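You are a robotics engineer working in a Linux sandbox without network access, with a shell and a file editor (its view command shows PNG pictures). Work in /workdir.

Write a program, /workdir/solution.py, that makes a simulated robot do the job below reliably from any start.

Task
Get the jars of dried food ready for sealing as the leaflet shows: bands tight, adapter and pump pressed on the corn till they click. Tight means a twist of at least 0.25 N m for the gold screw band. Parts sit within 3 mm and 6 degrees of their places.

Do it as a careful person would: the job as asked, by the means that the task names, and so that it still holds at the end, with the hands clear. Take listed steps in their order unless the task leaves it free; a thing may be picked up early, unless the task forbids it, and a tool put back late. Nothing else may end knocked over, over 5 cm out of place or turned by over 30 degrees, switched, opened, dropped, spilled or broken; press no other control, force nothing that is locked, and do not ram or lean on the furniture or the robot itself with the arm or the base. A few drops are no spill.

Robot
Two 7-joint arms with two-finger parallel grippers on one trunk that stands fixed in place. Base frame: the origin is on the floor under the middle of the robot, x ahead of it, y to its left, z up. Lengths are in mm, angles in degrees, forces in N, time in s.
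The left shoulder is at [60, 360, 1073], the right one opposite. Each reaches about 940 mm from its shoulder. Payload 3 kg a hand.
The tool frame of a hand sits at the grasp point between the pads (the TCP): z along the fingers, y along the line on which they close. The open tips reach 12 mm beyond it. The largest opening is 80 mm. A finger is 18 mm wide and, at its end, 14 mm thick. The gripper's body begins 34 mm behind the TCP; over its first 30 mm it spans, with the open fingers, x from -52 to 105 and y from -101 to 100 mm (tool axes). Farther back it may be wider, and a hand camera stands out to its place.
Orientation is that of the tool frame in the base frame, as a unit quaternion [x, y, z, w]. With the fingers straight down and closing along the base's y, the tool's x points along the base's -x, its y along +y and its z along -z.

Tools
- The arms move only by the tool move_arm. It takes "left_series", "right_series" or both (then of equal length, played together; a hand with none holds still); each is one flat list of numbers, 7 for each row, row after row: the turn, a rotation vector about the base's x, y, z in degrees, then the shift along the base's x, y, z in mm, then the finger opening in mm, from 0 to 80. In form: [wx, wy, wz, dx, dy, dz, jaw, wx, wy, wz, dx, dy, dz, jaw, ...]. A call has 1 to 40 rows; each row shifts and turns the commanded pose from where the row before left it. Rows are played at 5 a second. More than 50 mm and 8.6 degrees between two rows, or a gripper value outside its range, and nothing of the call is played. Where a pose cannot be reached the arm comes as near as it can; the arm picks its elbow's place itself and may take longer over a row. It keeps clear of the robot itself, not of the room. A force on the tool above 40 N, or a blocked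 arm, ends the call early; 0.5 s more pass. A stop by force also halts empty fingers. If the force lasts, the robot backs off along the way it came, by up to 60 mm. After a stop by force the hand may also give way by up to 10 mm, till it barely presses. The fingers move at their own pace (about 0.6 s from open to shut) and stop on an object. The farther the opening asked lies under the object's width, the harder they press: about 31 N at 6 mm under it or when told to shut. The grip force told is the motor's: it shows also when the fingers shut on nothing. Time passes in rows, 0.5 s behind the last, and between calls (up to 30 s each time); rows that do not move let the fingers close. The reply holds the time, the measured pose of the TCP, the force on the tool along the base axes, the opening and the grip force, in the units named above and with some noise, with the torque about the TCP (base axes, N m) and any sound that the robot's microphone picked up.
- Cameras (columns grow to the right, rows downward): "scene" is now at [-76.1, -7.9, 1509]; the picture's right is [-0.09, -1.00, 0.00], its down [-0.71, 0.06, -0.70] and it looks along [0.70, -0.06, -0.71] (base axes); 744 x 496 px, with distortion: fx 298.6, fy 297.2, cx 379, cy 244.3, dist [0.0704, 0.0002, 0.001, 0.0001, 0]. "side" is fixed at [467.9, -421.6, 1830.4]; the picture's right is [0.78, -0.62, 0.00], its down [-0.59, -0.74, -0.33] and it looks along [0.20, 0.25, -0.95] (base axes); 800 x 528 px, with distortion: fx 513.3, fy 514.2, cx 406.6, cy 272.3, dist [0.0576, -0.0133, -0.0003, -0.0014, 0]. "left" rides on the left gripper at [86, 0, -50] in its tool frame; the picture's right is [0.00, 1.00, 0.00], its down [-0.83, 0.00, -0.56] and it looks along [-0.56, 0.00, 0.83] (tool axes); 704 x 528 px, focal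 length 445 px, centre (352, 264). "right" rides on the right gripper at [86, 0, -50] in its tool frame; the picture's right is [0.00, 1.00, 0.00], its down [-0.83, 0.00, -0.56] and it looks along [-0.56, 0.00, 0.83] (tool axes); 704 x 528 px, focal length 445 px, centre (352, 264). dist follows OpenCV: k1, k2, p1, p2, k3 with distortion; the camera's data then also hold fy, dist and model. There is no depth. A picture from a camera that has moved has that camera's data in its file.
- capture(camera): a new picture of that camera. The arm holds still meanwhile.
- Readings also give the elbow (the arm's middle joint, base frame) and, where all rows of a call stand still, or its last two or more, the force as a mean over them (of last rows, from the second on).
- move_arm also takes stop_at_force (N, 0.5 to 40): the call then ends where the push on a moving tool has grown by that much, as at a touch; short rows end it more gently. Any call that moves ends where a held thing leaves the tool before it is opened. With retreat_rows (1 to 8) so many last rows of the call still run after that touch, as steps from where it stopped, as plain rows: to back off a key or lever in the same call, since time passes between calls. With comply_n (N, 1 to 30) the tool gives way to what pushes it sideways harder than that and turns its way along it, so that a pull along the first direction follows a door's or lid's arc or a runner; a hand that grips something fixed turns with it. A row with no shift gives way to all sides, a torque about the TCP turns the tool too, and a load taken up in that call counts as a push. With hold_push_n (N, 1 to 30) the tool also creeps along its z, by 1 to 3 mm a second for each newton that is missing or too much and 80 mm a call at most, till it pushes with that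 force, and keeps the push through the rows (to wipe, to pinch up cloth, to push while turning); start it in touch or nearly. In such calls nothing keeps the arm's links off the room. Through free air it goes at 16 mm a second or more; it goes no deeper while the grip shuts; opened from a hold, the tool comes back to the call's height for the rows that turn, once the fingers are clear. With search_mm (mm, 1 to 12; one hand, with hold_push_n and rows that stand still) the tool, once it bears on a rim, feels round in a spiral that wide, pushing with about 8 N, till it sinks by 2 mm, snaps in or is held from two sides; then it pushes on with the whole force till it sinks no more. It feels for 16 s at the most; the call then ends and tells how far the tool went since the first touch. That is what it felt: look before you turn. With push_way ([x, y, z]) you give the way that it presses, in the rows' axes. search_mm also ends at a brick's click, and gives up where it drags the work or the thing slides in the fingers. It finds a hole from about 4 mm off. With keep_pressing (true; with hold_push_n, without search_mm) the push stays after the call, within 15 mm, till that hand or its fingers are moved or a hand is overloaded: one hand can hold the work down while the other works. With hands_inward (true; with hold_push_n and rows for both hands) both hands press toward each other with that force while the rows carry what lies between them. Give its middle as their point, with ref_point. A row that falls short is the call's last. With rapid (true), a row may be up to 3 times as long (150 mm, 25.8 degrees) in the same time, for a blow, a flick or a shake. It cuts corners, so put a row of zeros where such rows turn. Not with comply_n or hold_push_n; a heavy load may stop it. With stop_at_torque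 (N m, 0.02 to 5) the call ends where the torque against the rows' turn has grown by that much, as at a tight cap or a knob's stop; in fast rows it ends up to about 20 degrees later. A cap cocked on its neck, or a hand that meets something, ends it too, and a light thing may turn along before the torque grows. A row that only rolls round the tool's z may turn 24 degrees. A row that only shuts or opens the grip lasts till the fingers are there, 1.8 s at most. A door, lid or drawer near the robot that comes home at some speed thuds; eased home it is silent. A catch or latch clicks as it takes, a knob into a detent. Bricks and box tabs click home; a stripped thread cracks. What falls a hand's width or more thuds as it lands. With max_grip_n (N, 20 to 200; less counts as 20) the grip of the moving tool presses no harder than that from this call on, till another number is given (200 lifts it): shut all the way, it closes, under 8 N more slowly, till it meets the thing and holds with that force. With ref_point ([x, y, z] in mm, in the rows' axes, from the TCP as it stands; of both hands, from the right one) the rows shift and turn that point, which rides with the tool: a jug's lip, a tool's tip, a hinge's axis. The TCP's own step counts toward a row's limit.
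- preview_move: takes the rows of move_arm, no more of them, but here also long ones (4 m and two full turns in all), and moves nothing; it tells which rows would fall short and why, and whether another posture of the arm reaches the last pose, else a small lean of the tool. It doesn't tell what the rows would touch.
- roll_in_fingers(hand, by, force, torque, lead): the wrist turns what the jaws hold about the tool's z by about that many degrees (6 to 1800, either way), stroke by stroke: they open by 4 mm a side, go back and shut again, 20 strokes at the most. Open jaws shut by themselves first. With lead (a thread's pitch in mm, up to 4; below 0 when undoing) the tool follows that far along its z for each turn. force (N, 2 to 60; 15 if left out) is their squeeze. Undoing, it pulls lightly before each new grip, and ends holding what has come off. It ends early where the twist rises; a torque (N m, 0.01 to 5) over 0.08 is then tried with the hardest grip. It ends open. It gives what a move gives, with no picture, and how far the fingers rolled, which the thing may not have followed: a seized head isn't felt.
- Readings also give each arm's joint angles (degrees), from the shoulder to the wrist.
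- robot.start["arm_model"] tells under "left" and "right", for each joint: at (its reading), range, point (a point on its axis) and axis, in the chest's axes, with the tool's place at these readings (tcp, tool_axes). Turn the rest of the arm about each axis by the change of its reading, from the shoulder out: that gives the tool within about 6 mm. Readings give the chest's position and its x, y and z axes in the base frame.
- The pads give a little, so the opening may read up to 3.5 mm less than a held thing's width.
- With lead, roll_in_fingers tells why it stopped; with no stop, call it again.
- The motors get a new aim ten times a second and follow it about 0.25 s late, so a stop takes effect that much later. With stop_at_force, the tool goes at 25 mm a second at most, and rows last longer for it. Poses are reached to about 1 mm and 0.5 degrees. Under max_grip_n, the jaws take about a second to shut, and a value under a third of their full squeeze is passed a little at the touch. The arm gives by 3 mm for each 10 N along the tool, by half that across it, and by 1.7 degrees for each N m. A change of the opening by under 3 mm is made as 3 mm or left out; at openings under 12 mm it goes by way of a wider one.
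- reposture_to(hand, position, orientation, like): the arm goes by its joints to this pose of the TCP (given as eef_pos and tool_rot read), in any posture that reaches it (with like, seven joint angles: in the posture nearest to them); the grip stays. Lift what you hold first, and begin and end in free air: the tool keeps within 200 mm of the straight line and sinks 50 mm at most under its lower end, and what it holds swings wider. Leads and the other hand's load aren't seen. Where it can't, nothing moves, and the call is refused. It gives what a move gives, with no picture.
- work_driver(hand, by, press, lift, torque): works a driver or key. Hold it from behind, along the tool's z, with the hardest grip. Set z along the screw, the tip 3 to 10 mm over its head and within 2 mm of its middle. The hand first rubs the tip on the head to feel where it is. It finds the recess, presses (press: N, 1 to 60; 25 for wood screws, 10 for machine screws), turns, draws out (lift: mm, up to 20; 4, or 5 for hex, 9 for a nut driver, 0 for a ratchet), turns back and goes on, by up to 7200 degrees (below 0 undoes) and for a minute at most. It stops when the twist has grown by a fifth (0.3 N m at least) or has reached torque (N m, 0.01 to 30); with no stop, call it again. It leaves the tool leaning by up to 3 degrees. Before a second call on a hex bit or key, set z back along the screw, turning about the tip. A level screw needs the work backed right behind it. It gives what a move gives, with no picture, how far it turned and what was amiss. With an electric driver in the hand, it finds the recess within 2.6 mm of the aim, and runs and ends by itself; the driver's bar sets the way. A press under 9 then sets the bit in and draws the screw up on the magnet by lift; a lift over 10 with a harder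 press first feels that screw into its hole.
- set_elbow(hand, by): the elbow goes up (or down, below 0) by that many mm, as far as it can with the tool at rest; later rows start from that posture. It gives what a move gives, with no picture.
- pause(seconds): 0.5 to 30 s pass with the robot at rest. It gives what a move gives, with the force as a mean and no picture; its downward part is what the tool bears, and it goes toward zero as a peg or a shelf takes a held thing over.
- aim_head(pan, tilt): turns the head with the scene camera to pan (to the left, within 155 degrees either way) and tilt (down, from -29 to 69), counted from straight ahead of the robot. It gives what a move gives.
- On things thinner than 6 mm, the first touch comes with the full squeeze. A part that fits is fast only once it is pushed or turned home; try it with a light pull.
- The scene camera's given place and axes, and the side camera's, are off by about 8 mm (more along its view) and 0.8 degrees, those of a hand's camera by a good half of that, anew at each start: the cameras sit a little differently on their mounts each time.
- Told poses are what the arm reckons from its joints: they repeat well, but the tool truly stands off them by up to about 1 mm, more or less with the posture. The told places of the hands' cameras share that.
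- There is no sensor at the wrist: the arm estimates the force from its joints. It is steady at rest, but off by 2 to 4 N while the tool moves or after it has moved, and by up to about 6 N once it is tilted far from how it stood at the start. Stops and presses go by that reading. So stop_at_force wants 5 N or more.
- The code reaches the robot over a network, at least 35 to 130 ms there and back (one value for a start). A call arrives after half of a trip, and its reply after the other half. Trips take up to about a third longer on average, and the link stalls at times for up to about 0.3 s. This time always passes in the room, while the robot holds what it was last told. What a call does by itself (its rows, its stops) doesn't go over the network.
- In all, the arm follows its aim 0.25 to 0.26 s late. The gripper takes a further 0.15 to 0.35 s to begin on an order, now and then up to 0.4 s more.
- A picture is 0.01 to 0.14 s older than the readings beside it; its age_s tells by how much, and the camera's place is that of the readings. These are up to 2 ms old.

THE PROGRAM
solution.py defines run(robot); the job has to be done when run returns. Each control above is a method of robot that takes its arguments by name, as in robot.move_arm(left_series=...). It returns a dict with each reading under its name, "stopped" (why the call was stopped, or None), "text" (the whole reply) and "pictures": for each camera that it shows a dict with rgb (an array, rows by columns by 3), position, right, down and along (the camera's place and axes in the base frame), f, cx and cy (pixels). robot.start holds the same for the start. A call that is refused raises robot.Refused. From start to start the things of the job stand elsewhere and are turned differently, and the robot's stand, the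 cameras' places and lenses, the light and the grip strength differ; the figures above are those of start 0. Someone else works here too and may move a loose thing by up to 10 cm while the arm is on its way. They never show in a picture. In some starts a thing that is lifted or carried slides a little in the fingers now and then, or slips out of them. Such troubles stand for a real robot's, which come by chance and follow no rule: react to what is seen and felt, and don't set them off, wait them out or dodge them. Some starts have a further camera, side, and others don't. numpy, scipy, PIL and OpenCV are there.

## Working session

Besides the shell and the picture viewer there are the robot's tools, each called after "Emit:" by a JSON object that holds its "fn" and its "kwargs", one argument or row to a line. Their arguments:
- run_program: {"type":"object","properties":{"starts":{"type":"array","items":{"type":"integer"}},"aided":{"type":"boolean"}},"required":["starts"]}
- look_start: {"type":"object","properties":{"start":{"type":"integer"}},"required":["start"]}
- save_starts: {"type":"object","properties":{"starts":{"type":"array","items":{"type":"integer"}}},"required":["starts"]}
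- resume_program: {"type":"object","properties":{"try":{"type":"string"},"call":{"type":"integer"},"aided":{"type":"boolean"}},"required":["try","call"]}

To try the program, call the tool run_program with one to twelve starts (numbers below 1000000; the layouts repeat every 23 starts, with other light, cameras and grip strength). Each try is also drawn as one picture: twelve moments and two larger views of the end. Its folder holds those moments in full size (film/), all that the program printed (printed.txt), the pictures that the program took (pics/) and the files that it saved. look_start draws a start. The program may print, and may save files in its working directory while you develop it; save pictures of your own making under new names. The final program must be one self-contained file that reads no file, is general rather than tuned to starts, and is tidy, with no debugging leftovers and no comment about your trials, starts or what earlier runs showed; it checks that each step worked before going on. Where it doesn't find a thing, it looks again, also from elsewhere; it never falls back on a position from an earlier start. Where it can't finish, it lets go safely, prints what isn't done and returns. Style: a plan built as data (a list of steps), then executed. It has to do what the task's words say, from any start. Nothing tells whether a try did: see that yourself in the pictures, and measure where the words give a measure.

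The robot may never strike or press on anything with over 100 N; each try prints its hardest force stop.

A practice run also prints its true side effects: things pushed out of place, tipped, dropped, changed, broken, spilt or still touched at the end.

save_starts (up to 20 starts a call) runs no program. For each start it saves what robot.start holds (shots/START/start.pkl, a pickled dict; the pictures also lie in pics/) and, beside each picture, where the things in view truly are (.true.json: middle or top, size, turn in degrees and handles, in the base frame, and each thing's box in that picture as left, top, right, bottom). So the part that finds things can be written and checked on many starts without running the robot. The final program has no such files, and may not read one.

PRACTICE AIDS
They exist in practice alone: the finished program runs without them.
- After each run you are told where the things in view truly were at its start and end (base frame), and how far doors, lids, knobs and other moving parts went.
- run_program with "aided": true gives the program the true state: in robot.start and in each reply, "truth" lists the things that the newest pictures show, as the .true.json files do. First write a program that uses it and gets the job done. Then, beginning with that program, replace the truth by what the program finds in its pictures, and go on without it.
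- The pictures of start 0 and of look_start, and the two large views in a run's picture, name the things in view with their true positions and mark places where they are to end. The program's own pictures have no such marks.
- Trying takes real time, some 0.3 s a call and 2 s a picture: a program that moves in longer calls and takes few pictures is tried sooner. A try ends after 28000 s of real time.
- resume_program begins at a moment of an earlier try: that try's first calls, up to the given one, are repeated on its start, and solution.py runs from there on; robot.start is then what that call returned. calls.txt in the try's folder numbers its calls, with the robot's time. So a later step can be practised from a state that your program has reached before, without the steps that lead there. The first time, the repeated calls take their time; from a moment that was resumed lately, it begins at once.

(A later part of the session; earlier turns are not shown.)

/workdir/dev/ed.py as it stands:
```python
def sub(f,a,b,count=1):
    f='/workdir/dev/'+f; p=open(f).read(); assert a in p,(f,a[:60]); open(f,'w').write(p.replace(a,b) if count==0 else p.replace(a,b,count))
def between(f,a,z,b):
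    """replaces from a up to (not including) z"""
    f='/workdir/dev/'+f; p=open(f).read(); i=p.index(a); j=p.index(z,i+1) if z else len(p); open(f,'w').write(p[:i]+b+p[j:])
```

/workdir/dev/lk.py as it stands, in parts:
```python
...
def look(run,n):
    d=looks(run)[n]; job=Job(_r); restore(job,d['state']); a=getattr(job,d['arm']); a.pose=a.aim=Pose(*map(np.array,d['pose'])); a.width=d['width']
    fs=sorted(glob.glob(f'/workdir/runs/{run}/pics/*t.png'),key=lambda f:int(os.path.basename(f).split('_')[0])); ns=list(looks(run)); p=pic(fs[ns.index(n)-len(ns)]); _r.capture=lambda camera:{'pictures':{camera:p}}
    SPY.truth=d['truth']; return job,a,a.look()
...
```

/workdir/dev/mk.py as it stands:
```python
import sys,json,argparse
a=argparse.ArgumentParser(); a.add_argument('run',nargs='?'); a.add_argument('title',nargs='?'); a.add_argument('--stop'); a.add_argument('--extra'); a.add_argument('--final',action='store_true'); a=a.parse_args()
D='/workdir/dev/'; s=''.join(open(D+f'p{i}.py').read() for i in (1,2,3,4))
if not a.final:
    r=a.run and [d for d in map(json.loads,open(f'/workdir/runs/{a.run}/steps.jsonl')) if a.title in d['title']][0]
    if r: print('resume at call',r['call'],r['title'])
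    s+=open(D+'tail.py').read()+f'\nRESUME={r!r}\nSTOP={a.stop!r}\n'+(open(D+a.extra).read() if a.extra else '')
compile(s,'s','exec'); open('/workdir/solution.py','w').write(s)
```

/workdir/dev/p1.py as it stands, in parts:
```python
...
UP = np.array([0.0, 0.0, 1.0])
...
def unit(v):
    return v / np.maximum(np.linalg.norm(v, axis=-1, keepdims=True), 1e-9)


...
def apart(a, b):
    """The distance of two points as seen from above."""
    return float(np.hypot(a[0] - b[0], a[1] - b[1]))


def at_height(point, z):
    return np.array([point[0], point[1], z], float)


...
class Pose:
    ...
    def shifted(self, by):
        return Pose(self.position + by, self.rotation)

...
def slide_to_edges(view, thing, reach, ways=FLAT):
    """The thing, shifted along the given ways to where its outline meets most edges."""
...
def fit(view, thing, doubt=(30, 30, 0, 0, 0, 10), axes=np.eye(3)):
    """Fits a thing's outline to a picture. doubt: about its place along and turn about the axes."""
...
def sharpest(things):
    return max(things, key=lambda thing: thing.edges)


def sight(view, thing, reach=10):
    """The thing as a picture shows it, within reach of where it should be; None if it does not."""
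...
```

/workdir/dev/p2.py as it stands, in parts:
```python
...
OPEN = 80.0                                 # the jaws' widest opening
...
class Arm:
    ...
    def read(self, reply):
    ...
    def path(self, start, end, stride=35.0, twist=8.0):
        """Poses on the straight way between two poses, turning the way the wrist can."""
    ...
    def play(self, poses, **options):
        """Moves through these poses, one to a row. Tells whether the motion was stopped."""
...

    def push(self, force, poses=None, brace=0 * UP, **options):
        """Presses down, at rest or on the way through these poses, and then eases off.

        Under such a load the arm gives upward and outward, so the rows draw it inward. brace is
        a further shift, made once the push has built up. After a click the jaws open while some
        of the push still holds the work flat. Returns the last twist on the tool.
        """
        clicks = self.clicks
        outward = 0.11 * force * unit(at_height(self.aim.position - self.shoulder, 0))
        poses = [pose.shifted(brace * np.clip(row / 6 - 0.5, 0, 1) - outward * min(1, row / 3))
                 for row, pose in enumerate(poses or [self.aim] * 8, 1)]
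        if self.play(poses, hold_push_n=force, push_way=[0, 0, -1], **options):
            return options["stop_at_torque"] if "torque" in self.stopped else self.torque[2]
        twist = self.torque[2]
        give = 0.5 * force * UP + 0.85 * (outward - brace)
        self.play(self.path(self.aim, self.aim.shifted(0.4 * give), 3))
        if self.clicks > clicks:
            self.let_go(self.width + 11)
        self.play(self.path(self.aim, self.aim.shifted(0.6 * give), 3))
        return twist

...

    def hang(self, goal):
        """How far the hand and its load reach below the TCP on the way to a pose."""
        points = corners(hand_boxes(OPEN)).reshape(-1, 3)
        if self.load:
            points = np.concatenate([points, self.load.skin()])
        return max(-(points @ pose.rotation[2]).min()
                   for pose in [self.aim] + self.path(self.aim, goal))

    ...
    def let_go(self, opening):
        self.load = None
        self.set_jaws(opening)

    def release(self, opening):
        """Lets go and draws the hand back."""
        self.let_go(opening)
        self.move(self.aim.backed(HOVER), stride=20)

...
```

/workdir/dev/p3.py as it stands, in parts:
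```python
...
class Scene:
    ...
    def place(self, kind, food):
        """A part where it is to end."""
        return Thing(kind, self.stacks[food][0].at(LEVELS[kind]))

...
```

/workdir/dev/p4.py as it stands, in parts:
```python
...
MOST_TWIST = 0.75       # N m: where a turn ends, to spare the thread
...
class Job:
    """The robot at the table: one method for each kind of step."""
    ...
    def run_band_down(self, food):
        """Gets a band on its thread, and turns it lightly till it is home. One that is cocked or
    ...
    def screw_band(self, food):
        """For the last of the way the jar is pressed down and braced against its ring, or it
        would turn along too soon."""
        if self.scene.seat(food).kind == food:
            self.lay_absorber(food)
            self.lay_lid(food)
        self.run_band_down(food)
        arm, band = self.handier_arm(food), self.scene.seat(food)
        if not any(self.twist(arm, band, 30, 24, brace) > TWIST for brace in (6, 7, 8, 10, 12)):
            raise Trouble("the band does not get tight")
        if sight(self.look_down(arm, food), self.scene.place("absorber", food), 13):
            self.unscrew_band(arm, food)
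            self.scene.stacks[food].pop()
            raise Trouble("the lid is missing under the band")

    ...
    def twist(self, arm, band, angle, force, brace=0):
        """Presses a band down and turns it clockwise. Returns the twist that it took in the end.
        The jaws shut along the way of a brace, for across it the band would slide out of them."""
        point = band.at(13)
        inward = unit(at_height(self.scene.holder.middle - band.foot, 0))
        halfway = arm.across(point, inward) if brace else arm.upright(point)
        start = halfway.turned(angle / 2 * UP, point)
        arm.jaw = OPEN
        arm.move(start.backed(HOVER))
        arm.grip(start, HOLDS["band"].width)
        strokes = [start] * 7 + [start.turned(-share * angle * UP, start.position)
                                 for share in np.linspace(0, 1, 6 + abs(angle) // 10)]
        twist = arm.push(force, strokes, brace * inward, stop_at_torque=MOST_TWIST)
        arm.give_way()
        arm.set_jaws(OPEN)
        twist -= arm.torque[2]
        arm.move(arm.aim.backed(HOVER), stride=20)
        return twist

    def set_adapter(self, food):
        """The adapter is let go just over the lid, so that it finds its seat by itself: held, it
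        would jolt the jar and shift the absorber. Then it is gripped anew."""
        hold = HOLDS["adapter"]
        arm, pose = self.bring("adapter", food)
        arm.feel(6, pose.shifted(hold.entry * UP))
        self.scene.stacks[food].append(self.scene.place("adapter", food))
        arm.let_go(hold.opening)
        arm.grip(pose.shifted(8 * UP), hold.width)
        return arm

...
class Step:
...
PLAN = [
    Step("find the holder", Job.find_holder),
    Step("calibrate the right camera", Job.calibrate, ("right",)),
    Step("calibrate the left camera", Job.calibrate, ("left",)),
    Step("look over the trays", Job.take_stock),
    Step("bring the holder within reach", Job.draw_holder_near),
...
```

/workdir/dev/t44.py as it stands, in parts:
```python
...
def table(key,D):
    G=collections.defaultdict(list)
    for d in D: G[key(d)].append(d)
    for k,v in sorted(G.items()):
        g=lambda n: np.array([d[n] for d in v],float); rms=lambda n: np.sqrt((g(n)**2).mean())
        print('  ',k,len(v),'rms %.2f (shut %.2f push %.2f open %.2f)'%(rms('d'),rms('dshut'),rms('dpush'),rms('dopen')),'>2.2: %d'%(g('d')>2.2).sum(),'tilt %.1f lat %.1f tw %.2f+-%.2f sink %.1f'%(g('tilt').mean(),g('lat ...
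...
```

Emit:
{"fn": "run_program", "kwargs": {
  "starts": [41,20,35,49],
  "aided": true
}}

```text
start 41: the program ran to its end; ended at 2443 s after 1452 calls; force stops 0; side effects: none; picture: runs/090_start41/film.png
truly, at the start (base frame, mm): jar holder middle [767.0, -92.0, 758.0], turned -90.0 degrees; jar of dried corn middle [664.0, 116.0, 793.0], turned -78.0 degrees; oxygen absorber middle [618.0, 330.0, 752.0], turned 168.0 degrees; gold jar lid middle [641.0, -275.0, 758.0], turned -90.0 degrees; jar of dried peas middle [631.0, 209.0, 793.0], turned -166.0 degrees; oxygen absorber middle [679.0, 329.0, 752.0], turned -78.0 degrees; gold jar lid middle [641.0, -375.0, 758.0], turned -90.0 degrees; jar of dried carrots middle [766.0, 137.0, 793.0], turned -78.0 degrees; oxygen absorber middle [752.0, 367.0, 752.0], turned -23.0 degrees; gold jar lid middle [745.0, -275.0, 758.0], turned -90.0 degrees; jar of dried beets middle [745.0, 235.0, 793.0], turned -78.0 degrees; oxygen absorber middle [832.0, 301.0, 752.0], turned -67.0 degrees; gold jar lid middle [745.0, -375.0, 758.0], turned -90.0 degrees; gold screw band middle [641.0, -475.0, 753.0], turned -90.0 degrees; gold screw band middle [745.0, -475.0, 753.0], turned -90.0 degrees; gold screw band middle [840.0, -426.0, 753.0], turned 173.0 degrees
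truly, at the end (base frame, mm): jar holder middle [693.0, -82.0, 758.0], turned -91.0 degrees; jar of dried corn middle [664.0, 116.0, 793.0], turned -78.0 degrees; oxygen absorber middle [757.0, -141.0, 835.0], turned 75.0 degrees; gold jar lid middle [641.0, -275.0, 758.0], turned -90.0 degrees; jar of dried peas middle [640.0, -24.0, 808.0], turned -10.0 degrees; oxygen absorber middle [753.0, -26.0, 835.0], turned 153.0 degrees; gold jar lid middle [755.0, -26.0, 857.0], turned -119.0 degrees; jar of dried carrots middle [754.0, -26.0, 808.0], turned 45.0 degrees; oxygen absorber middle [752.0, 367.0, 752.0], turned -23.0 degrees; gold jar lid middle [752.0, -140.0, 857.0], turned 61.0 degrees; jar of dried beets middle [752.0, -139.0, 808.0], turned -5.0 degrees; oxygen absorber middle [641.0, -25.0, 835.0], turned 109.0 degrees; gold jar lid middle [640.0, -23.0, 857.0], turned 105.0 degrees; gold screw band middle [752.0, -139.0, 852.0], turned -125.0 degrees; gold screw band middle [754.0, -26.0, 852.0], turned -60.0 degrees; gold screw band middle [640.0, -24.0, 852.0], turned 107.0 degrees
The jars are ready for sealing.

start 20: the program ran to its end; ended at 2525 s after 1447 calls; force stops 0; side effects: none; picture: runs/090_start20/film.png
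truly, at the start (base frame, mm): jar holder middle [712.0, -120.0, 758.0], turned -7.0 degrees; jar of dried corn middle [535.0, 71.0, 793.0], turned -109.0 degrees; oxygen absorber middle [530.0, 290.0, 752.0], turned -90.0 degrees; gold jar lid middle [541.0, -325.0, 758.0], turned -90.0 degrees; jar of dried peas middle [533.0, 200.0, 793.0], turned -46.0 degrees; oxygen absorber middle [588.0, 311.0, 752.0], turned 167.0 degrees; gold jar lid middle [541.0, -425.0, 758.0], turned -90.0 degrees; jar of dried carrots middle [645.0, 85.0, 793.0], turned -90.0 degrees; oxygen absorber middle [722.0, 218.0, 752.0], turned 169.0 degrees; gold jar lid middle [645.0, -325.0, 758.0], turned -90.0 degrees; jar of dried beets middle [645.0, 185.0, 793.0], turned -90.0 degrees; oxygen absorber middle [742.0, 301.0, 752.0], turned -116.0 degrees; gold jar lid middle [645.0, -425.0, 758.0], turned -90.0 degrees; gold screw band middle [541.0, -525.0, 753.0], turned -90.0 degrees; gold screw band middle [645.0, -525.0, 753.0], turned -90.0 degrees; gold screw band middle [746.0, -451.0, 753.0], turned -139.0 degrees
truly, at the end (base frame, mm): jar holder middle [676.0, -118.0, 758.0], turned -8.0 degrees; jar of dried corn middle [587.0, 93.0, 793.0], turned -110.0 degrees; oxygen absorber middle [743.0, -63.0, 835.0], turned -145.0 degrees; gold jar lid middle [541.0, -325.0, 758.0], turned -90.0 degrees; jar of dried peas middle [612.0, -163.0, 808.0], turned 177.0 degrees; oxygen absorber middle [588.0, 311.0, 752.0], turned 167.0 degrees; gold jar lid middle [628.0, -50.0, 857.0], turned 97.0 degrees; jar of dried carrots middle [629.0, -50.0, 808.0], turned 135.0 degrees; oxygen absorber middle [612.0, -160.0, 835.0], turned 67.0 degrees; gold jar lid middle [742.0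, -66.0, 857.0], turned 34.0 degrees; jar of dried beets middle [741.0, -66.0, 808.0], turned 67.0 degrees; oxygen absorber middle [629.0, -54.0, 835.0], turned 113.0 degrees; gold jar lid middle [612.0, -163.0, 857.0], turned -152.0 degrees; gold screw band middle [741.0, -66.0, 852.0], turned -170.0 degrees; gold screw band middle [629.0, -50.0, 852.0], turned 148.0 degrees; gold screw band middle [612.0, -163.0, 852.0], turned -118.0 degrees
The jars are ready for sealing.

start 35: the program ran to its end; ended at 2534 s after 1482 calls; force stops 0; side effects: none; picture: runs/090_start35/film.png
truly, at the start (base frame, mm): jar holder middle [757.0, -74.0, 758.0], turned -177.0 degrees; jar of dried corn middle [592.0, 140.0, 793.0], turned -91.0 degrees; oxygen absorber middle [568.0, 320.0, 752.0], turned -123.0 degrees; gold jar lid middle [593.0, -268.0, 758.0], turned -91.0 degrees; jar of dried peas middle [593.0, 240.0, 793.0], turned -91.0 degrees; oxygen absorber middle [654.0, 344.0, 752.0], turned -91.0 degrees; gold jar lid middle [590.0, -368.0, 758.0], turned -91.0 degrees; jar of dried carrots middle [696.0, 138.0, 793.0], turned -91.0 degrees; oxygen absorber middle [716.0, 359.0, 752.0], turned -13.0 degrees; gold jar lid middle [697.0, -271.0, 758.0], turned -91.0 degrees; jar of dried beets middle [697.0, 238.0, 793.0], turned -91.0 degrees; oxygen absorber middle [784.0, 254.0, 752.0], turned -96.0 degrees; gold jar lid middle [694.0, -371.0, 758.0], turned -91.0 degrees; gold screw band middle [588.0, -468.0, 753.0], turned -91.0 degrees; gold screw band middle [692.0, -471.0, 753.0], turned -91.0 degrees; gold screw band middle [809.0, -395.0, 753.0], turned -20.0 degrees
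truly, at the end (base frame, mm): jar holder middle [706.0, -60.0, 758.0], turned -179.0 degrees; jar of dried corn middle [592.0, 140.0, 793.0], turned -91.0 degrees; oxygen absorber middle [651.0, -122.0, 835.0], turned 37.0 degrees; gold jar lid middle [593.0, -268.0, 758.0], turned -91.0 degrees; jar of dried peas middle [762.0, -5.0, 808.0], turned 23.0 degrees; oxygen absorber middle [765.0, -120.0, 835.0], turned -173.0 degrees; gold jar lid middle [764.0, -120.0, 857.0], turned 123.0 degrees; jar of dried carrots middle [764.0, -120.0, 808.0], turned 125.0 degrees; oxygen absorber middle [716.0, 359.0, 752.0], turned -13.0 degrees; gold jar lid middle [650.0, -121.0, 857.0], turned 16.0 degrees; jar of dried beets middle [650.0, -121.0, 808.0], turned 67.0 degrees; oxygen absorber middle [764.0, -6.0, 835.0], turned 80.0 degrees; gold jar lid middle [762.0, -5.0, 857.0], turned -169.0 degrees; gold screw band middle [650.0, -121.0, 852.0], turned 180.0 degrees; gold screw band middle [762.0, -5.0, 852.0], turned -83.0 degrees; gold screw band middle [764.0, -120.0, 852.0], turned 58.0 degrees
screw a band on the carrots: the band catches on the lid
The jars are ready for sealing.

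start 49: the program ran to its end; ended at 2536 s after 1486 calls; force stops 0; side effects: none; picture: runs/090_start49/film.png
truly, at the start (base frame, mm): jar holder middle [709.0, -174.0, 758.0], turned -84.0 degrees; jar of dried corn middle [591.0, 35.0, 793.0], turned -90.0 degrees; oxygen absorber middle [510.0, 120.0, 748.0], turned -62.0 degrees; gold jar lid middle [592.0, -371.0, 758.0], turned -92.0 degrees; jar of dried peas middle [591.0, 135.0, 793.0], turned -90.0 degrees; oxygen absorber middle [579.0, 224.0, 752.0], turned -93.0 degrees; gold jar lid middle [589.0, -471.0, 758.0], turned -92.0 degrees; jar of dried carrots middle [695.0, 35.0, 793.0], turned -90.0 degrees; oxygen absorber middle [720.0, 240.0, 752.0], turned -90.0 degrees; gold jar lid middle [696.0, -374.0, 758.0], turned -92.0 degrees; jar of dried beets middle [695.0, 135.0, 793.0], turned -90.0 degrees; oxygen absorber middle [820.0, 221.0, 752.0], turned 59.0 degrees; gold jar lid middle [693.0, -474.0, 758.0], turned -92.0 degrees; gold screw band middle [586.0, -571.0, 753.0], turned -92.0 degrees; gold screw band middle [690.0, -574.0, 753.0], turned -92.0 degrees; gold screw band middle [803.0, -533.0, 753.0], turned -167.0 degrees
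truly, at the end (base frame, mm): jar holder middle [631.0, -161.0, 758.0], turned -85.0 degrees; jar of dried corn middle [591.0, 35.0, 793.0], turned -90.0 degrees; oxygen absorber middle [510.0, 120.0, 748.0], turned -62.0 degrees; gold jar lid middle [592.0, -371.0, 758.0], turned -92.0 degrees; jar of dried peas middle [573.0, -108.0, 808.0], turned 83.0 degrees; oxygen absorber middle [690.0, -99.0, 835.0], turned 135.0 degrees; gold jar lid middle [686.0, -100.0, 857.0], turned 174.0 degrees; jar of dried carrots middle [686.0, -100.0, 808.0], turned 69.0 degrees; oxygen absorber middle [573.0, -108.0, 835.0], turned -176.0 degrees; gold jar lid middle [696.0, -213.0, 857.0], turned 37.0 degrees; jar of dried beets middle [696.0, -213.0, 808.0], turned -120.0 degrees; oxygen absorber middle [701.0, -214.0, 835.0], turned -103.0 degrees; gold jar lid middle [572.0, -108.0, 857.0], turned 121.0 degrees; gold screw band middle [696.0, -213.0, 852.0], turned -146.0 degrees; gold screw band middle [686.0, -100.0, 852.0], turned -131.0 degrees; gold screw band middle [573.0, -108.0, 852.0], turned -169.0 degrees
The jars are ready for sealing.
```

```bash
cd /workdir; python dev/t44.py 090 | sed -n '1,22p'; python - <<'E'
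import sys; sys.argv=['x','090']
exec(open('/workdir/dev/t44.py').read().split("if __name__")[0])
table(lambda d:(d['brace'],d['x']>700),D)
G=collections.defaultdict(list)
for d in D: G[d['brace'],d['run'],d['food']].append(d['tw'])
for b in (0,2.5,4,5.5): print(b,np.round(sorted(np.mean(v) for k,v in G.items() if k[0]==b),2))
for d in D:
    if d['d']>2.2: print({k:(round(float(v),1) if not isinstance(v,str) else v) for k,v in d.items()})
E
```

```text
brace
   (1, 0.0) 142 rms 0.86 (shut 0.80 push 0.79 open 0.60) >2.2: 1 tilt 0.0 lat 2.8 tw 0.35+-0.07 sink 3.4
   (1, 2.5) 140 rms 0.85 (shut 0.76 push 0.75 open 0.62) >2.2: 0 tilt 0.0 lat 5.0 tw 0.38+-0.09 sink 3.3
   (1, 4.0) 140 rms 0.78 (shut 0.76 push 0.79 open 0.61) >2.2: 1 tilt 0.1 lat 7.4 tw 0.46+-0.10 sink 3.3
   (1, 5.5) 136 rms 1.05 (shut 0.96 push 0.85 open 0.69) >2.2: 3 tilt 0.2 lat 9.6 tw 0.50+-0.13 sink 3.3
tilt
   (1, 0) 519 rms 0.88 (shut 0.82 push 0.79 open 0.62) >2.2: 3 tilt 0.0 lat 5.8 tw 0.41+-0.11 sink 3.3
   (1, 1) 39 rms 0.97 (shut 0.85 push 0.90 open 0.73) >2.2: 2 tilt 1.0 lat 10.5 tw 0.56+-0.12 sink 3.2
pretilt
   (1, 0) 541 rms 0.88 (shut 0.82 push 0.79 open 0.62) >2.2: 3 tilt 0.0 lat 6.0 tw 0.42+-0.11 sink 3.3
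   (1, 1) 17 rms 1.10 (shut 0.87 push 0.93 open 0.91) >2.2: 2 tilt 1.0 lat 10.1 tw 0.53+-0.13 sink 3.1
lat
   0 130 rms 0.88 (shut 0.84 push 0.79 open 0.58) >2.2: 0 tilt 0.0 lat 1.8 tw 0.33+-0.08 sink 3.5
   3 175 rms 0.89 (shut 0.84 push 0.77 open 0.56) >2.2: 2 tilt 0.0 lat 4.5 tw 0.40+-0.08 sink 3.2
   6 133 rms 0.91 (shut 0.82 push 0.85 open 0.68) >2.2: 1 tilt 0.1 lat 7.4 tw 0.43+-0.10 sink 3.4
   9 78 rms 0.89 (shut 0.75 push 0.78 open 0.71) >2.2: 2 tilt 0.2 lat 10.1 tw 0.51+-0.11 sink 3.1
   12 28 rms 0.80 (shut 0.80 push 0.71 open 0.73) >2.2: 0 tilt 0.1 lat 13.5 tw 0.56+-0.12 sink 3.4
   15 10 rms 0.88 (shut 0.84 push 0.94 open 0.89) >2.2: 0 tilt 0.6 lat 16.5 tw 0.63+-0.12 sink 3.3
   18 4 rms 0.72 (shut 1.00 push 0.70 open 0.71) >2.2: 0 tilt 0.2 lat 18.7 tw 0.64+-0.11 sink 2.9
preT
   (1, 0) 357 rms 0.85 (shut 0.81 push 0.79 open 0.61) >2.2: 2 tilt 0.0 lat 5.7 tw 0.41+-0.11 sink 3.4
   (1, 1) 162 rms 0.97 (shut 0.82 push 0.79 open 0.63) >2.2: 3 tilt 0.1 lat 6.4 tw 0.42+-0.12 sink 3.2
   (0.0, False) 83 rms 0.86 (shut 0.77 push 0.74 open 0.56) >2.2: 1 tilt 0.0 lat 3.0 tw 0.36+-0.07 sink 3.2
   (0.0, True) 59 rms 0.87 (shut 0.84 push 0.86 open 0.65) >2.2: 0 tilt 0.0 lat 2.4 tw 0.33+-0.07 sink 3.8
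   (2.5, False) 81 rms 0.85 (shut 0.69 push 0.75 open 0.59) >2.2: 0 tilt 0.0 lat 5.5 tw 0.40+-0.09 sink 3.1
   (2.5, True) 59 rms 0.85 (shut 0.84 push 0.75 open 0.66) >2.2: 0 tilt 0.0 lat 4.2 tw 0.36+-0.10 sink 3.5
   (4.0, False) 82 rms 0.73 (shut 0.76 push 0.72 open 0.59) >2.2: 1 tilt 0.0 lat 8.3 tw 0.47+-0.10 sink 3.2
   (4.0, True) 58 rms 0.83 (shut 0.76 push 0.87 open 0.64) >2.2: 0 tilt 0.1 lat 6.0 tw 0.43+-0.09 sink 3.4
   (5.5, False) 77 rms 0.87 (shut 0.83 push 0.84 open 0.73) >2.2: 1 tilt 0.2 lat 10.4 tw 0.52+-0.13 sink 3.0
   (5.5, True) 59 rms 1.24 (shut 1.10 push 0.87 open 0.64) >2.2: 2 tilt 0.3 lat 8.5 tw 0.47+-0.11 sink 3.6
0 [0.29 0.31 0.33 0.33 0.34 0.35 0.35 0.36 0.37 0.37 0.38 0.39]
2.5 [0.28 0.35 0.36 0.37 0.38 0.38 0.39 0.4  0.4  0.41 0.43 0.45]
4 [0.39 0.39 0.4  0.43 0.43 0.45 0.46 0.47 0.5  0.5  0.5  0.53]
5.5 [0.39 0.41 0.41 0.44 0.46 0.48 0.49 0.55 0.55 0.57 0.61 0.65]
{'run': '090_start20', 'food': 'peas', 'mode': 1.0, 'brace': 4.0, 'first': 0.0, 'd': 2.3, 'dopen': 2.0, 'dshut': 1.4, 'dpush': 0.4, 'tilt': 1.0, 'pretilt': 1.0, 'lat': 7.2, 'tw': 0.4, 'prelat': 3.1, 'predn': 12.4, 'preT': 0.3, 'sink': 3.1, 'x': 611.2}
{'run': '090_start20', 'food': 'peas', 'mode': 1.0, 'brace': 0.0, 'first': 0.0, 'd': 2.2, 'dopen': 1.0, 'dshut': 1.0, 'dpush': 0.4, 'tilt': 0.0, 'pretilt': 0.0, 'lat': 3.0, 'tw': 0.5, 'prelat': 1.4, 'predn': 15.7, 'preT': 0.2, 'sink': 2.9, 'x': 611.8}
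{'run': '090_start20', 'food': 'beets', 'mode': 1.0, 'brace': 5.5, 'first': 0.0, 'd': 5.8, 'dopen': 0.0, 'dshut': 5.0, 'dpush': 0.3, 'tilt': 0.0, 'pretilt': 0.0, 'lat': 5.2, 'tw': 0.3, 'prelat': 2.3, 'predn': 19.9, 'preT': 0.4, 'sink': 3.7, 'x': 742.7}
{'run': '090_start41', 'food': 'beets', 'mode': 1.0, 'brace': 5.5, 'first': 0.0, 'd': 2.2, 'dopen': 2.2, 'dshut': 0.0, 'dpush': 0.1, 'tilt': 0.0, 'pretilt': 0.0, 'lat': 9.4, 'tw': 0.5, 'prelat': 6.1, 'predn': 17.3, 'preT': 0.1, 'sink': 4.3, 'x': 752.2}
{'run': '090_start49', 'food': 'carrots', 'mode': 1.0, 'brace': 5.5, 'first': 0.0, 'd': 2.3, 'dopen': 1.0, 'dshut': 1.4, 'dpush': 1.0, 'tilt': 1.0, 'pretilt': 1.0, 'lat': 11.1, 'tw': 0.4, 'prelat': 7.8, 'predn': 17.9, 'preT': 0.2, 'sink': 2.9, 'x': 685.7}
```

```bash
cd /workdir && grep -n "row [0-9]* (" runs/089_start40/log.txt | grep -v "TOUCH\|torque" | cut -c1-220; n=$(grep -n "TROUBLE the band catches" runs/090_start35/log.txt | cut -d: -f1); sed -n "$((n-32)),$((n+2))p" runs/090_start35/log.txt | grep -v LOOK | cut -c1-190; sed -n "$((n+3)),$((n+110))p" runs/090_start35/log.txt | grep -v "LOOK\|move[0-9]* \[\|sight\|tray\|survey" | cut -c1-190 | head -24
```

```text
 #615 1088s r move2 max_grip_n=200 [760.9  -6.7 856.6] F [1 0 0] Tz -0.03 w 71.1 j3 18 ey -244 
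 #616 1092s r move16 hold_push_n=24 stop_at_torque=0.75 [760.6  -6.9 852.7] F [ 3  3 23] Tz 0.34 w 70.7 j3 13 ey -240 
 #617 1093s r move2 [760.7  -6.8 852.7] F [ 1  2 17] Tz 0.17 w 70.7 j3 13 ey -239 
 #618 1094s r move2 [760.7  -6.8 852.7] F [-2  0 -1] Tz -0.05 w 80.1 j3 13 ey -239 
 #619 1096s r move3 [760.3  -8.4 847.1] F [ 0  1 -1] Tz 0.02 w 80.1 j3 13 ey -238 
 #620 1096s r move1 [760.1  -8.3 860.3] F [1 0 0] Tz -0.03 w 80.1 j3 14 ey -239 
 #621 1097s r move2 [760.   -8.  910.4] F [1 0 0] Tz 0.05 w 80.1 j3 14 ey -240 
   band band [760.5  -6.5 851.5] tilt 0.0@114 e0.79 c0.11 err [-0.5  0.5 -0.5]
== screw a band on the carrots (call 622)
   grasp 21 ('right', array([ 807.4, -394.7,  752.9]), 'lean 0 roll -72')
 #623 1105s r move24 [ 806.5 -394.3  825. ] F [ 0 -1  0] Tz -0.04 w 80.1 j3 -11 ey -347 
   sight band [ 809.3 -395.5  751.5] tilt 0.4@-176 e0.95 c1.00 err [ 0.3 -0.5 -1.5] moved [ 1.9 -0.8 -1.4]
 #625 1109s r move17 stop_at_force=8 [ 808.3 -395.9  755.8] F [ 0 -1  0] Tz 0.02 w 80.1 j3 -10 ey -349 
 #626 1111s r move2 max_grip_n=200 [ 808.9 -395.7  756.1] F [-1 -1  0] Tz 0.02 w 71.9 j3 -10 ey -349 
 #627 1112s r move2 max_grip_n=200 [ 808.9 -395.7  756.1] F [-1  0  0] Tz 0.02 w 71.9 j3 -10 ey -349 
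 #628 1116s r move16 [ 776.9 -105.3  931.6] F [2 0 0] Tz -0.10 w 71.9 j3 3 ey -269 
   load [ 0.8 -0.1  1.9] pitch 0.3 band [ 776.5 -106.   929.2] tilt 0.6@-147 e0.94 c0.42 err [-0.5 -0.   0.2]
   sight lid [ 764.4 -120.2  857.2] tilt 0.0@40 e0.71 c0.98 err [0.4 0.8 0.2] moved [ 0.2  0.3 -0. ]
   sight lid [ 764.4 -120.2  857.2] tilt 0.0@40 e0.71 c0.98 err [0.4 0.8 0.2] moved [ 0.2  0.3 -0. ]
 #630 1117s r move4 [ 764.5 -119.7  875.4] F [0 0 1] Tz -0.05 w 71.9 j3 3 ey -273 
 #631 1118s r move3 stop_at_force=6 [ 765.4 -118.8  865.7] F [1 0 4] Tz 0.00 w 71.9 j3 3 ey -272 
   load [ 0.8 -0.1  2.1] pitch -8.5 band [ 764.9 -119.6  863.1] tilt 8.5@49 e0.91 c0.05 err [-0.1  0.4  1.1]
 #633 1120s r move3 stop_at_force=8 [ 764.2 -120.7  865.4] F [1 2 2] Tz 0.01 w 71.9 j3 5 ey -286 
   load [ 1.1 -1.8  3.5] pitch -16.3 band [ 765.2 -122.4  861.3] tilt 8.3@49 e0.58 c0.20 err [ 0.2 -1.4 -0.7]
 #635 1122s r move3 stop_at_force=8 [ 763.3 -121.5  865.7] F [0 1 4] Tz -0.13 w 71.7 j3 9 ey -300 
   load [-1.  -1.5  3.7] pitch -24.3 band [ 765.7 -121.   862. ] tilt 7.7@49 e0.79 c0.00 err [ 1.7  1.  -1. ]
   !! TROUBLE the band catches on the lid
 #637 1126s r move17 [ 530.  -503.8 1038.1] F [ 2  1 -1] Tz -0.07 w 71.7 j3 -3 ey -375 
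 #638 1131s l move20 [ 711.3  -59.8 1052.2] F [-1  0  1] Tz -0.10 w 80.1 j3 21 ey 224 
   holder [704. -64. 759.] 272 0.36
   holder_under [703.2 -65.7 759. ] -89.1 4
   load [-1.4 -1.1  3.6] pitch -24.4 band [ 748.6 -108.7  926.3] tilt 0.1@-96 e0.79 c0.00 err [-0.4  2.3  0.3]
 #652 1170s r move3 stop_at_force=6 [ 764.1 -123.7  870.9] F [1 0 0] Tz -0.01 w 71.7 j3 18 ey -318 row 3 (right): TOUCH as was asked; the command
 #654 1172s r move2 stop_at_force=6 [ 761.5 -123.   870.4] F [0 0 1] Tz -0.13 w 71.7 j3 18 ey -321 row 2 (right): TOUCH as was asked; the command
 #656 1174s r move2 stop_at_force=6 [ 763.2 -124.2  870.6] F [1 1 1] Tz -0.06 w 71.7 j3 18 ey -319 row 2 (right): TOUCH as was asked; the command
 #658 1176s r move2 stop_at_force=6 [ 763.  -122.5  864.9] F [2 1 1] Tz 0.14 w 71.7 j3 18 ey -317 
   load [-0.9 -0.8  3. ] pitch -24.5 band [ 762.4 -120.4  862. ] tilt 0.3@69 e0.91 c0.00 err [-0.6  1.6  0. ]
   band band [ 762.2 -120.8  856.3] tilt 0.0@118 e0.84 c0.11 err [-0.8  1.2  0.3]
 #664 1186s r move15 stop_at_force=8 [ 762.2 -120.7  860.7] F [2 2 0] Tz 0.09 w 80.1 j3 21 ey -312 
 #665 1188s r move2 max_grip_n=200 [ 762.3 -120.8  860.8] F [2 2 0] Tz 0.06 w 72.1 j3 21 ey -312 
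 #666 1189s r move2 max_grip_n=200 [ 762.3 -120.8  860.8] F [2 2 0] Tz 0.06 w 72.1 j3 21 ey -312 
 #667 1198s r move40 hold_push_n=8 stop_at_torque=0.75 [ 762.8 -121.7  855.8] F [ 2 -2  6] Tz -0.14 w 72.1 j3 -23 ey -216 
   twist ('r', 270, 8) -0.05
   band band [ 762.8 -121.6  851.5] tilt 0.0@-51 e0.83 c0.11 err [-0.2 -0.6 -0.5]
 #675 1209s r move2 max_grip_n=200 [ 763.1 -122.4  855.7] F [ 0 -1  0] Tz -0.01 w 72.1 j3 -1 ey -262 
 #676 1210s r move2 max_grip_n=200 [ 763.1 -122.4  855.7] F [ 0 -1 -1] Tz -0.02 w 72.1 j3 -1 ey -262 
 #677 1214s r move16 hold_push_n=24 stop_at_torque=0.75 [ 761.9 -120.6  852.7] F [-2 -1 24] Tz 0.27 w 72.2 j3 -6 ey -252 
 #683 1222s r move2 max_grip_n=200 [ 763.  -121.4  856.5] F [-1  0  1] Tz -0.11 w 71.7 j3 0 ey -265 
 #684 1223s r move2 max_grip_n=200 [ 763.  -121.4  856.4] F [-1  0  1] Tz -0.11 w 71.7 j3 0 ey -265 
 #685 1228s r move16 hold_push_n=24 stop_at_torque=0.75 [ 762.  -120.2  852.8] F [-1 -3 23] Tz 0.50 w 72.1 j3 -5 ey -253 
 #691 1236s r move2 max_grip_n=200 [ 762.4 -121.4  856.6] F [1 0 0] Tz -0.16 w 71.6 j3 0 ey -266 
 #692 1237s r move2 max_grip_n=200 [ 762.4 -121.4  856.6] F [1 0 0] Tz -0.15 w 71.6 j3 0 ey -266 
 #693 1240s r move16 hold_push_n=24 stop_at_torque=0.75 [ 761.5 -120.3  852.9] F [ 0 -2 23] Tz 0.42 w 71.6 j3 -4 ey -255 
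```

```bash
cd /workdir/dev && python - <<'E'
from ed import *
between('p2.py','    def push(self, force','    def hang(','''    def push(self, force, poses=None, brace=0 * UP, let_go=False, **options):
        """Presses down, at rest or on the way through these poses, and then eases off.

        Under such a load the arm gives upward and outward, so the rows draw it inward. brace is
        a further shift, made once the push has built up. After a click, or with let_go, the jaws
        open while some of the push still holds the work flat. Returns the twist that this frees.
        """
        clicks = self.clicks
        outward = 0.11 * force * unit(at_height(self.aim.position - self.shoulder, 0))
        poses = [pose.shifted(brace * np.clip(row / 6 - 0.5, 0, 1) - outward * min(1, row / 3))
                 for row, pose in enumerate(poses or [self.aim] * 8, 1)]
        if self.play(poses, hold_push_n=force, push_way=[0, 0, -1], **options):
            return options["stop_at_torque"] if "torque" in self.stopped else 0
        twist = self.torque[2]
        give = 0.5 * force * UP + 0.85 * (outward - brace)
        self.play(self.path(self.aim, self.aim.shifted(0.4 * give), 3))
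        if let_go or self.clicks > clicks:
            self.let_go(min(self.width + 11, OPEN))
        twist -= self.torque[2]
        self.play(self.path(self.aim, self.aim.shifted(0.6 * give), 3))
        return twist

''')
between('p4.py','        twist = arm.push(force, strokes','    def set_adapter','''        twist = arm.push(force, strokes, brace * inward, let_go=True, stop_at_torque=MOST_TWIST)
        arm.release(OPEN)
        return twist

''')
sub('p4.py','(6, 7, 8, 10, 12)','(4, 5, 6, 8, 10)')
E
grep -n "give_way" p*.py; sed -n '/def screw_band/,/def set_adapter/p' p4.py
cat > x20.py <<'E'

def lidless(job,food):
    job.run_band_down(food); sc=job.scene
    sc.stacks[food].insert(-1,sc.place('lid',food)); sc.loose.remove([t for t in sc.loose if t.kind=='lid'][0])
PLAN[5:]=[s for s in PLAN[5:13] if 'corn' not in s.title]+[Step('lay a lid on the beets',Job.lay_lid,('beets',))]+[s for f in ('peas','carrots') for s in (Step('lidless',lidless,(f,)),Step('screw a band on the '+f,Job.screw_band,(f,)))]+[Step('screw a band on the beets',Job.screw_band,('beets',))]
E
cd .. && python dev/mk.py --extra x20.py
```

```text
p4_087.py:519:        arm.give_way()
    def screw_band(self, food):
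        """For the last of the way the jar is pressed down and braced against its ring, or it
        would turn along too soon."""
        if self.scene.seat(food).kind == food:
            self.lay_absorber(food)
            self.lay_lid(food)
        self.run_band_down(food)
        arm, band = self.handier_arm(food), self.scene.seat(food)
        if not any(self.twist(arm, band, 30, 24, brace) > TWIST for brace in (4, 5, 6, 8, 10)):
            raise Trouble("the band does not get tight")
        if sight(self.look_down(arm, food), self.scene.place("absorber", food), 13):
            self.unscrew_band(arm, food)
            self.scene.stacks[food].pop()
            raise Trouble("the lid is missing under the band")

    def unscrew_band(self, arm, food):
        band = self.scene.seat(food)
        self.twist(arm, band, -60, 24, 8)
        for rise in (0, THREAD):
            self.twist(arm, band.over(band.foot, rise), -270, 8)
        self.take(plan_grasp(self.scene, [arm], [band.over(band.foot, THREAD)], band))
        self.scene.stacks[food].pop()
        self.stand_back()

    def twist(self, arm, band, angle, force, brace=0):
        """Presses a band down and turns it clockwise. Returns the twist that it took in the end.
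        The jaws shut along the way of a brace, for across it the band would slide out of them."""
        point = band.at(13)
        inward = unit(at_height(self.scene.holder.middle - band.foot, 0))
        halfway = arm.across(point, inward) if brace else arm.upright(point)
        start = halfway.turned(angle / 2 * UP, point)
        arm.jaw = OPEN
        arm.move(start.backed(HOVER))
        arm.grip(start, HOLDS["band"].width)
        strokes = [start] * 7 + [start.turned(-share * angle * UP, start.position)
                                 for share in np.linspace(0, 1, 6 + abs(angle) // 10)]
        twist = arm.push(force, strokes, brace * inward, let_go=True, stop_at_torque=MOST_TWIST)
        arm.release(OPEN)
        return twist

    def set_adapter(self, food):
```

Emit:
{"fn": "run_program", "kwargs": {
  "starts": [43,54,20],
  "aided": true
}}

```text
start 43: the program ran to its end; ended at 1168 s after 554 calls; force stops 0; side effects: none; picture: runs/091_start43/film.png
truly, at the start (base frame, mm): jar holder middle [712.0, -120.0, 758.0], turned -7.0 degrees; jar of dried corn middle [535.0, 71.0, 793.0], turned -109.0 degrees; oxygen absorber middle [530.0, 290.0, 752.0], turned -90.0 degrees; gold jar lid middle [541.0, -325.0, 758.0], turned -90.0 degrees; jar of dried peas middle [533.0, 200.0, 793.0], turned -46.0 degrees; oxygen absorber middle [588.0, 311.0, 752.0], turned 167.0 degrees; gold jar lid middle [541.0, -425.0, 758.0], turned -90.0 degrees; jar of dried carrots middle [645.0, 85.0, 793.0], turned -90.0 degrees; oxygen absorber middle [722.0, 218.0, 752.0], turned 169.0 degrees; gold jar lid middle [645.0, -325.0, 758.0], turned -90.0 degrees; jar of dried beets middle [645.0, 185.0, 793.0], turned -90.0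 degrees; oxygen absorber middle [742.0, 301.0, 752.0], turned -116.0 degrees; gold jar lid middle [645.0, -425.0, 758.0], turned -90.0 degrees; gold screw band middle [541.0, -525.0, 753.0], turned -90.0 degrees; gold screw band middle [645.0, -525.0, 753.0], turned -90.0 degrees; gold screw band middle [746.0, -451.0, 753.0], turned -139.0 degrees
truly, at the end (base frame, mm): jar holder middle [674.0, -120.0, 758.0], turned -7.0 degrees; jar of dried corn middle [535.0, 71.0, 793.0], turned -109.0 degrees; gold jar lid middle [541.0, -325.0, 758.0], turned -90.0 degrees; jar of dried peas middle [610.0, -166.0, 808.0], turned -92.0 degrees; oxygen absorber middle [588.0, 311.0, 752.0], turned 167.0 degrees; gold jar lid middle [610.0, -166.0, 857.0], turned -82.0 degrees; jar of dried carrots middle [625.0, -52.0, 808.0], turned 0.0 degrees; oxygen absorber middle [610.0, -167.0, 835.0], turned 162.0 degrees; gold jar lid middle [625.0, -52.0, 857.0], turned 167.0 degrees; jar of dried beets middle [739.0, -68.0, 808.0], turned -168.0 degrees; oxygen absorber middle [625.0, -53.0, 835.0], turned -35.0 degrees; gold jar lid middle [738.0, -68.0, 857.0], turned -119.0 degrees; gold screw band middle [739.0, -68.0, 852.0], turned -43.0 degrees; gold screw band middle [625.0, -52.0, 852.0], turned -26.0 degrees; gold screw band middle [610.0, -166.0, 852.0], turned -49.0 degrees; teal jar adapter middle [749.0, -340.0, 769.0], turned -90.0 degrees
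screw a band on the peas: the lid is missing under the band
screw a band on the carrots: the lid is missing under the band
The jars are ready for sealing.

start 54: the program ran to its end; ended at 1268 s after 579 calls; force stops 0; side effects: none; picture: runs/091_start54/film.png
truly, at the start (base frame, mm): jar holder middle [693.0, -29.0, 758.0], turned -92.0 degrees; jar of dried corn middle [541.0, 185.0, 793.0], turned -90.0 degrees; oxygen absorber middle [526.0, 411.0, 752.0], turned -61.0 degrees; gold jar lid middle [521.0, -227.0, 758.0], turned -89.0 degrees; jar of dried peas middle [541.0, 285.0, 793.0], turned -90.0 degrees; oxygen absorber middle [617.0, 404.0, 752.0], turned -12.0 degrees; gold jar lid middle [522.0, -327.0, 758.0], turned -89.0 degrees; jar of dried carrots middle [645.0, 185.0, 793.0], turned -90.0 degrees; oxygen absorber middle [676.0, 370.0, 752.0], turned 167.0 degrees; gold jar lid middle [625.0, -226.0, 758.0], turned -89.0 degrees; jar of dried beets middle [645.0, 285.0, 793.0], turned -90.0 degrees; oxygen absorber middle [771.0, 380.0, 752.0], turned -63.0 degrees; gold jar lid middle [626.0, -326.0, 758.0], turned -89.0 degrees; gold screw band middle [523.0, -427.0, 753.0], turned -89.0 degrees; gold screw band middle [627.0, -426.0, 753.0], turned -89.0 degrees; gold screw band middle [715.0, -387.0, 753.0], turned -83.0 degrees
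truly, at the end (base frame, mm): jar holder middle [679.0, -27.0, 758.0], turned -92.0 degrees; jar of dried corn middle [541.0, 185.0, 793.0], turned -90.0 degrees; oxygen absorber middle [526.0, 411.0, 752.0], turned -61.0 degrees; gold jar lid middle [521.0, -227.0, 758.0], turned -89.0 degrees; jar of dried peas middle [628.0, 32.0, 808.0], turned -99.0 degrees; oxygen absorber middle [743.0, 26.0, 835.0], turned 90.0 degrees; gold jar lid middle [628.0, 32.0, 857.0], turned -107.0 degrees; jar of dried carrots middle [742.0, 27.0, 808.0], turned -142.0 degrees; oxygen absorber middle [628.0, 32.0, 835.0], turned -171.0 degrees; gold jar lid middle [742.0, 27.0, 857.0], turned -92.0 degrees; jar of dried beets middle [736.0, -87.0, 808.0], turned 10.0 degrees; oxygen absorber middle [736.0, -86.0, 835.0], turned -130.0 degrees; gold jar lid middle [736.0, -87.0, 857.0], turned -110.0 degrees; gold screw band middle [736.0, -87.0, 852.0], turned -25.0 degrees; gold screw band middle [628.0, 32.0, 852.0], turned -49.0 degrees; gold screw band middle [742.0, 27.0, 852.0], turned -174.0 degrees
lidless: the band is not to be seen where it was
screw a band on the peas: the lid is missing under the band
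screw a band on the carrots: the lid is missing under the band
The jars are ready for sealing.

start 20: the program ran to its end; ended at 1215 s after 562 calls; force stops 0; side effects: none; picture: runs/091_start20/film.png
truly, at the start (base frame, mm): jar holder middle [712.0, -120.0, 758.0], turned -7.0 degrees; jar of dried corn middle [535.0, 71.0, 793.0], turned -109.0 degrees; oxygen absorber middle [530.0, 290.0, 752.0], turned -90.0 degrees; gold jar lid middle [541.0, -325.0, 758.0], turned -90.0 degrees; jar of dried peas middle [533.0, 200.0, 793.0], turned -46.0 degrees; oxygen absorber middle [588.0, 311.0, 752.0], turned 167.0 degrees; gold jar lid middle [541.0, -425.0, 758.0], turned -90.0 degrees; jar of dried carrots middle [645.0, 85.0, 793.0], turned -90.0 degrees; oxygen absorber middle [722.0, 218.0, 752.0], turned 169.0 degrees; gold jar lid middle [645.0, -325.0, 758.0], turned -90.0 degrees; jar of dried beets middle [645.0, 185.0, 793.0], turned -90.0 degrees; oxygen absorber middle [742.0, 301.0, 752.0], turned -116.0 degrees; gold jar lid middle [645.0, -425.0, 758.0], turned -90.0 degrees; gold screw band middle [541.0, -525.0, 753.0], turned -90.0 degrees; gold screw band middle [645.0, -525.0, 753.0], turned -90.0 degrees; gold screw band middle [746.0, -451.0, 753.0], turned -139.0 degrees
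truly, at the end (base frame, mm): jar holder middle [675.0, -118.0, 758.0], turned -7.0 degrees; jar of dried corn middle [535.0, 71.0, 793.0], turned -109.0 degrees; oxygen absorber middle [739.0, -65.0, 835.0], turned -22.0 degrees; gold jar lid middle [541.0, -325.0, 758.0], turned -90.0 degrees; jar of dried peas middle [612.0, -164.0, 808.0], turned -73.0 degrees; oxygen absorber middle [588.0, 311.0, 752.0], turned 167.0 degrees; gold jar lid middle [612.0, -165.0, 857.0], turned -84.0 degrees; jar of dried carrots middle [626.0, -51.0, 808.0], turned -20.0 degrees; oxygen absorber middle [612.0, -165.0, 835.0], turned 162.0 degrees; gold jar lid middle [625.0, -51.0, 857.0], turned 171.0 degrees; jar of dried beets middle [738.0, -65.0, 808.0], turned -173.0 degrees; oxygen absorber middle [626.0, -50.0, 835.0], turned -56.0 degrees; gold jar lid middle [738.0, -65.0, 857.0], turned -126.0 degrees; gold screw band middle [738.0, -65.0, 852.0], turned -48.0 degrees; gold screw band middle [626.0, -51.0, 852.0], turned -53.0 degrees; gold screw band middle [612.0, -164.0, 852.0], turned -54.0 degrees
screw a band on the peas: the lid is missing under the band
screw a band on the carrots: the lid is missing under the band
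The jars are ready for sealing.
```

```bash
cd /workdir; cat > dev/t45.py <<'E'
exec(open('/workdir/dev/lk.py').read())
import re,functools
looks=functools.lru_cache(None)(looks)
R=[]
for run in sorted(os.path.basename(r) for p in sys.argv[1:] for r in glob.glob(f'/workdir/runs/{p}*')):
    L=looks(run)
    for n,d in L.items():
        for food,st in d['state']['stacks'].items():
            if food!='corn' and st[-1][0]=='band' and not d['state']['arms'][d['arm']]['load']:
                p=np.array(d['pose'][0]); f=np.array(st[-1][1])
                if apart(p,f)<25 and p[2]<950:
                    has=any('lid' in t['name'] and apart(t['centre'],f)<10 for t in d['truth'])
                    try: job,a,v=look(run,n)
                    except Exception as e: continue
                    pl=job.scene.place('absorber',food); b=sharpest(fit(v,g) for g in (pl,slide_to_edges(v,pl,13)))
                    R.append((has,b.edges,b.colour,bool(sight(v,pl,13)),run,n))
for has in (True,False):
    Q=[r for r in R if r[0]==has]; print('lid' if has else 'no lid',len(Q),'fired',sum(r[3] for r in Q))
    Q.sort(key=lambda r:(r[1]+r[2])*(-1 if has else 1)); print(['%.2f/%.2f %s#%d'%(r[1],r[2],r[4],r[5]) for r in Q[:6]], 'max edges %.2f'%max(r[1] for r in Q))
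E
time python dev/t45.py 077 078 087 090 091
```

```text
lid 235 fired 0
['0.47/0.36 090_start41#630', '0.29/0.52 077_start49#388', '0.30/0.51 077_start131#344', '0.32/0.43 090_start49#1083', '0.35/0.41 077_start125#386', '0.30/0.35 087_start40#364'] max edges 0.49
no lid 36 fired 36
['0.67/0.81 091_start20#206', '0.67/0.81 091_start54#388', '0.72/0.76 091_start43#430', '0.64/0.84 091_start20#449', '0.66/0.84 091_start20#262', '0.69/0.82 091_start54#296'] max edges 0.81
real	0m31.314s
user	0m29.112s
sys	0m1.016s
```

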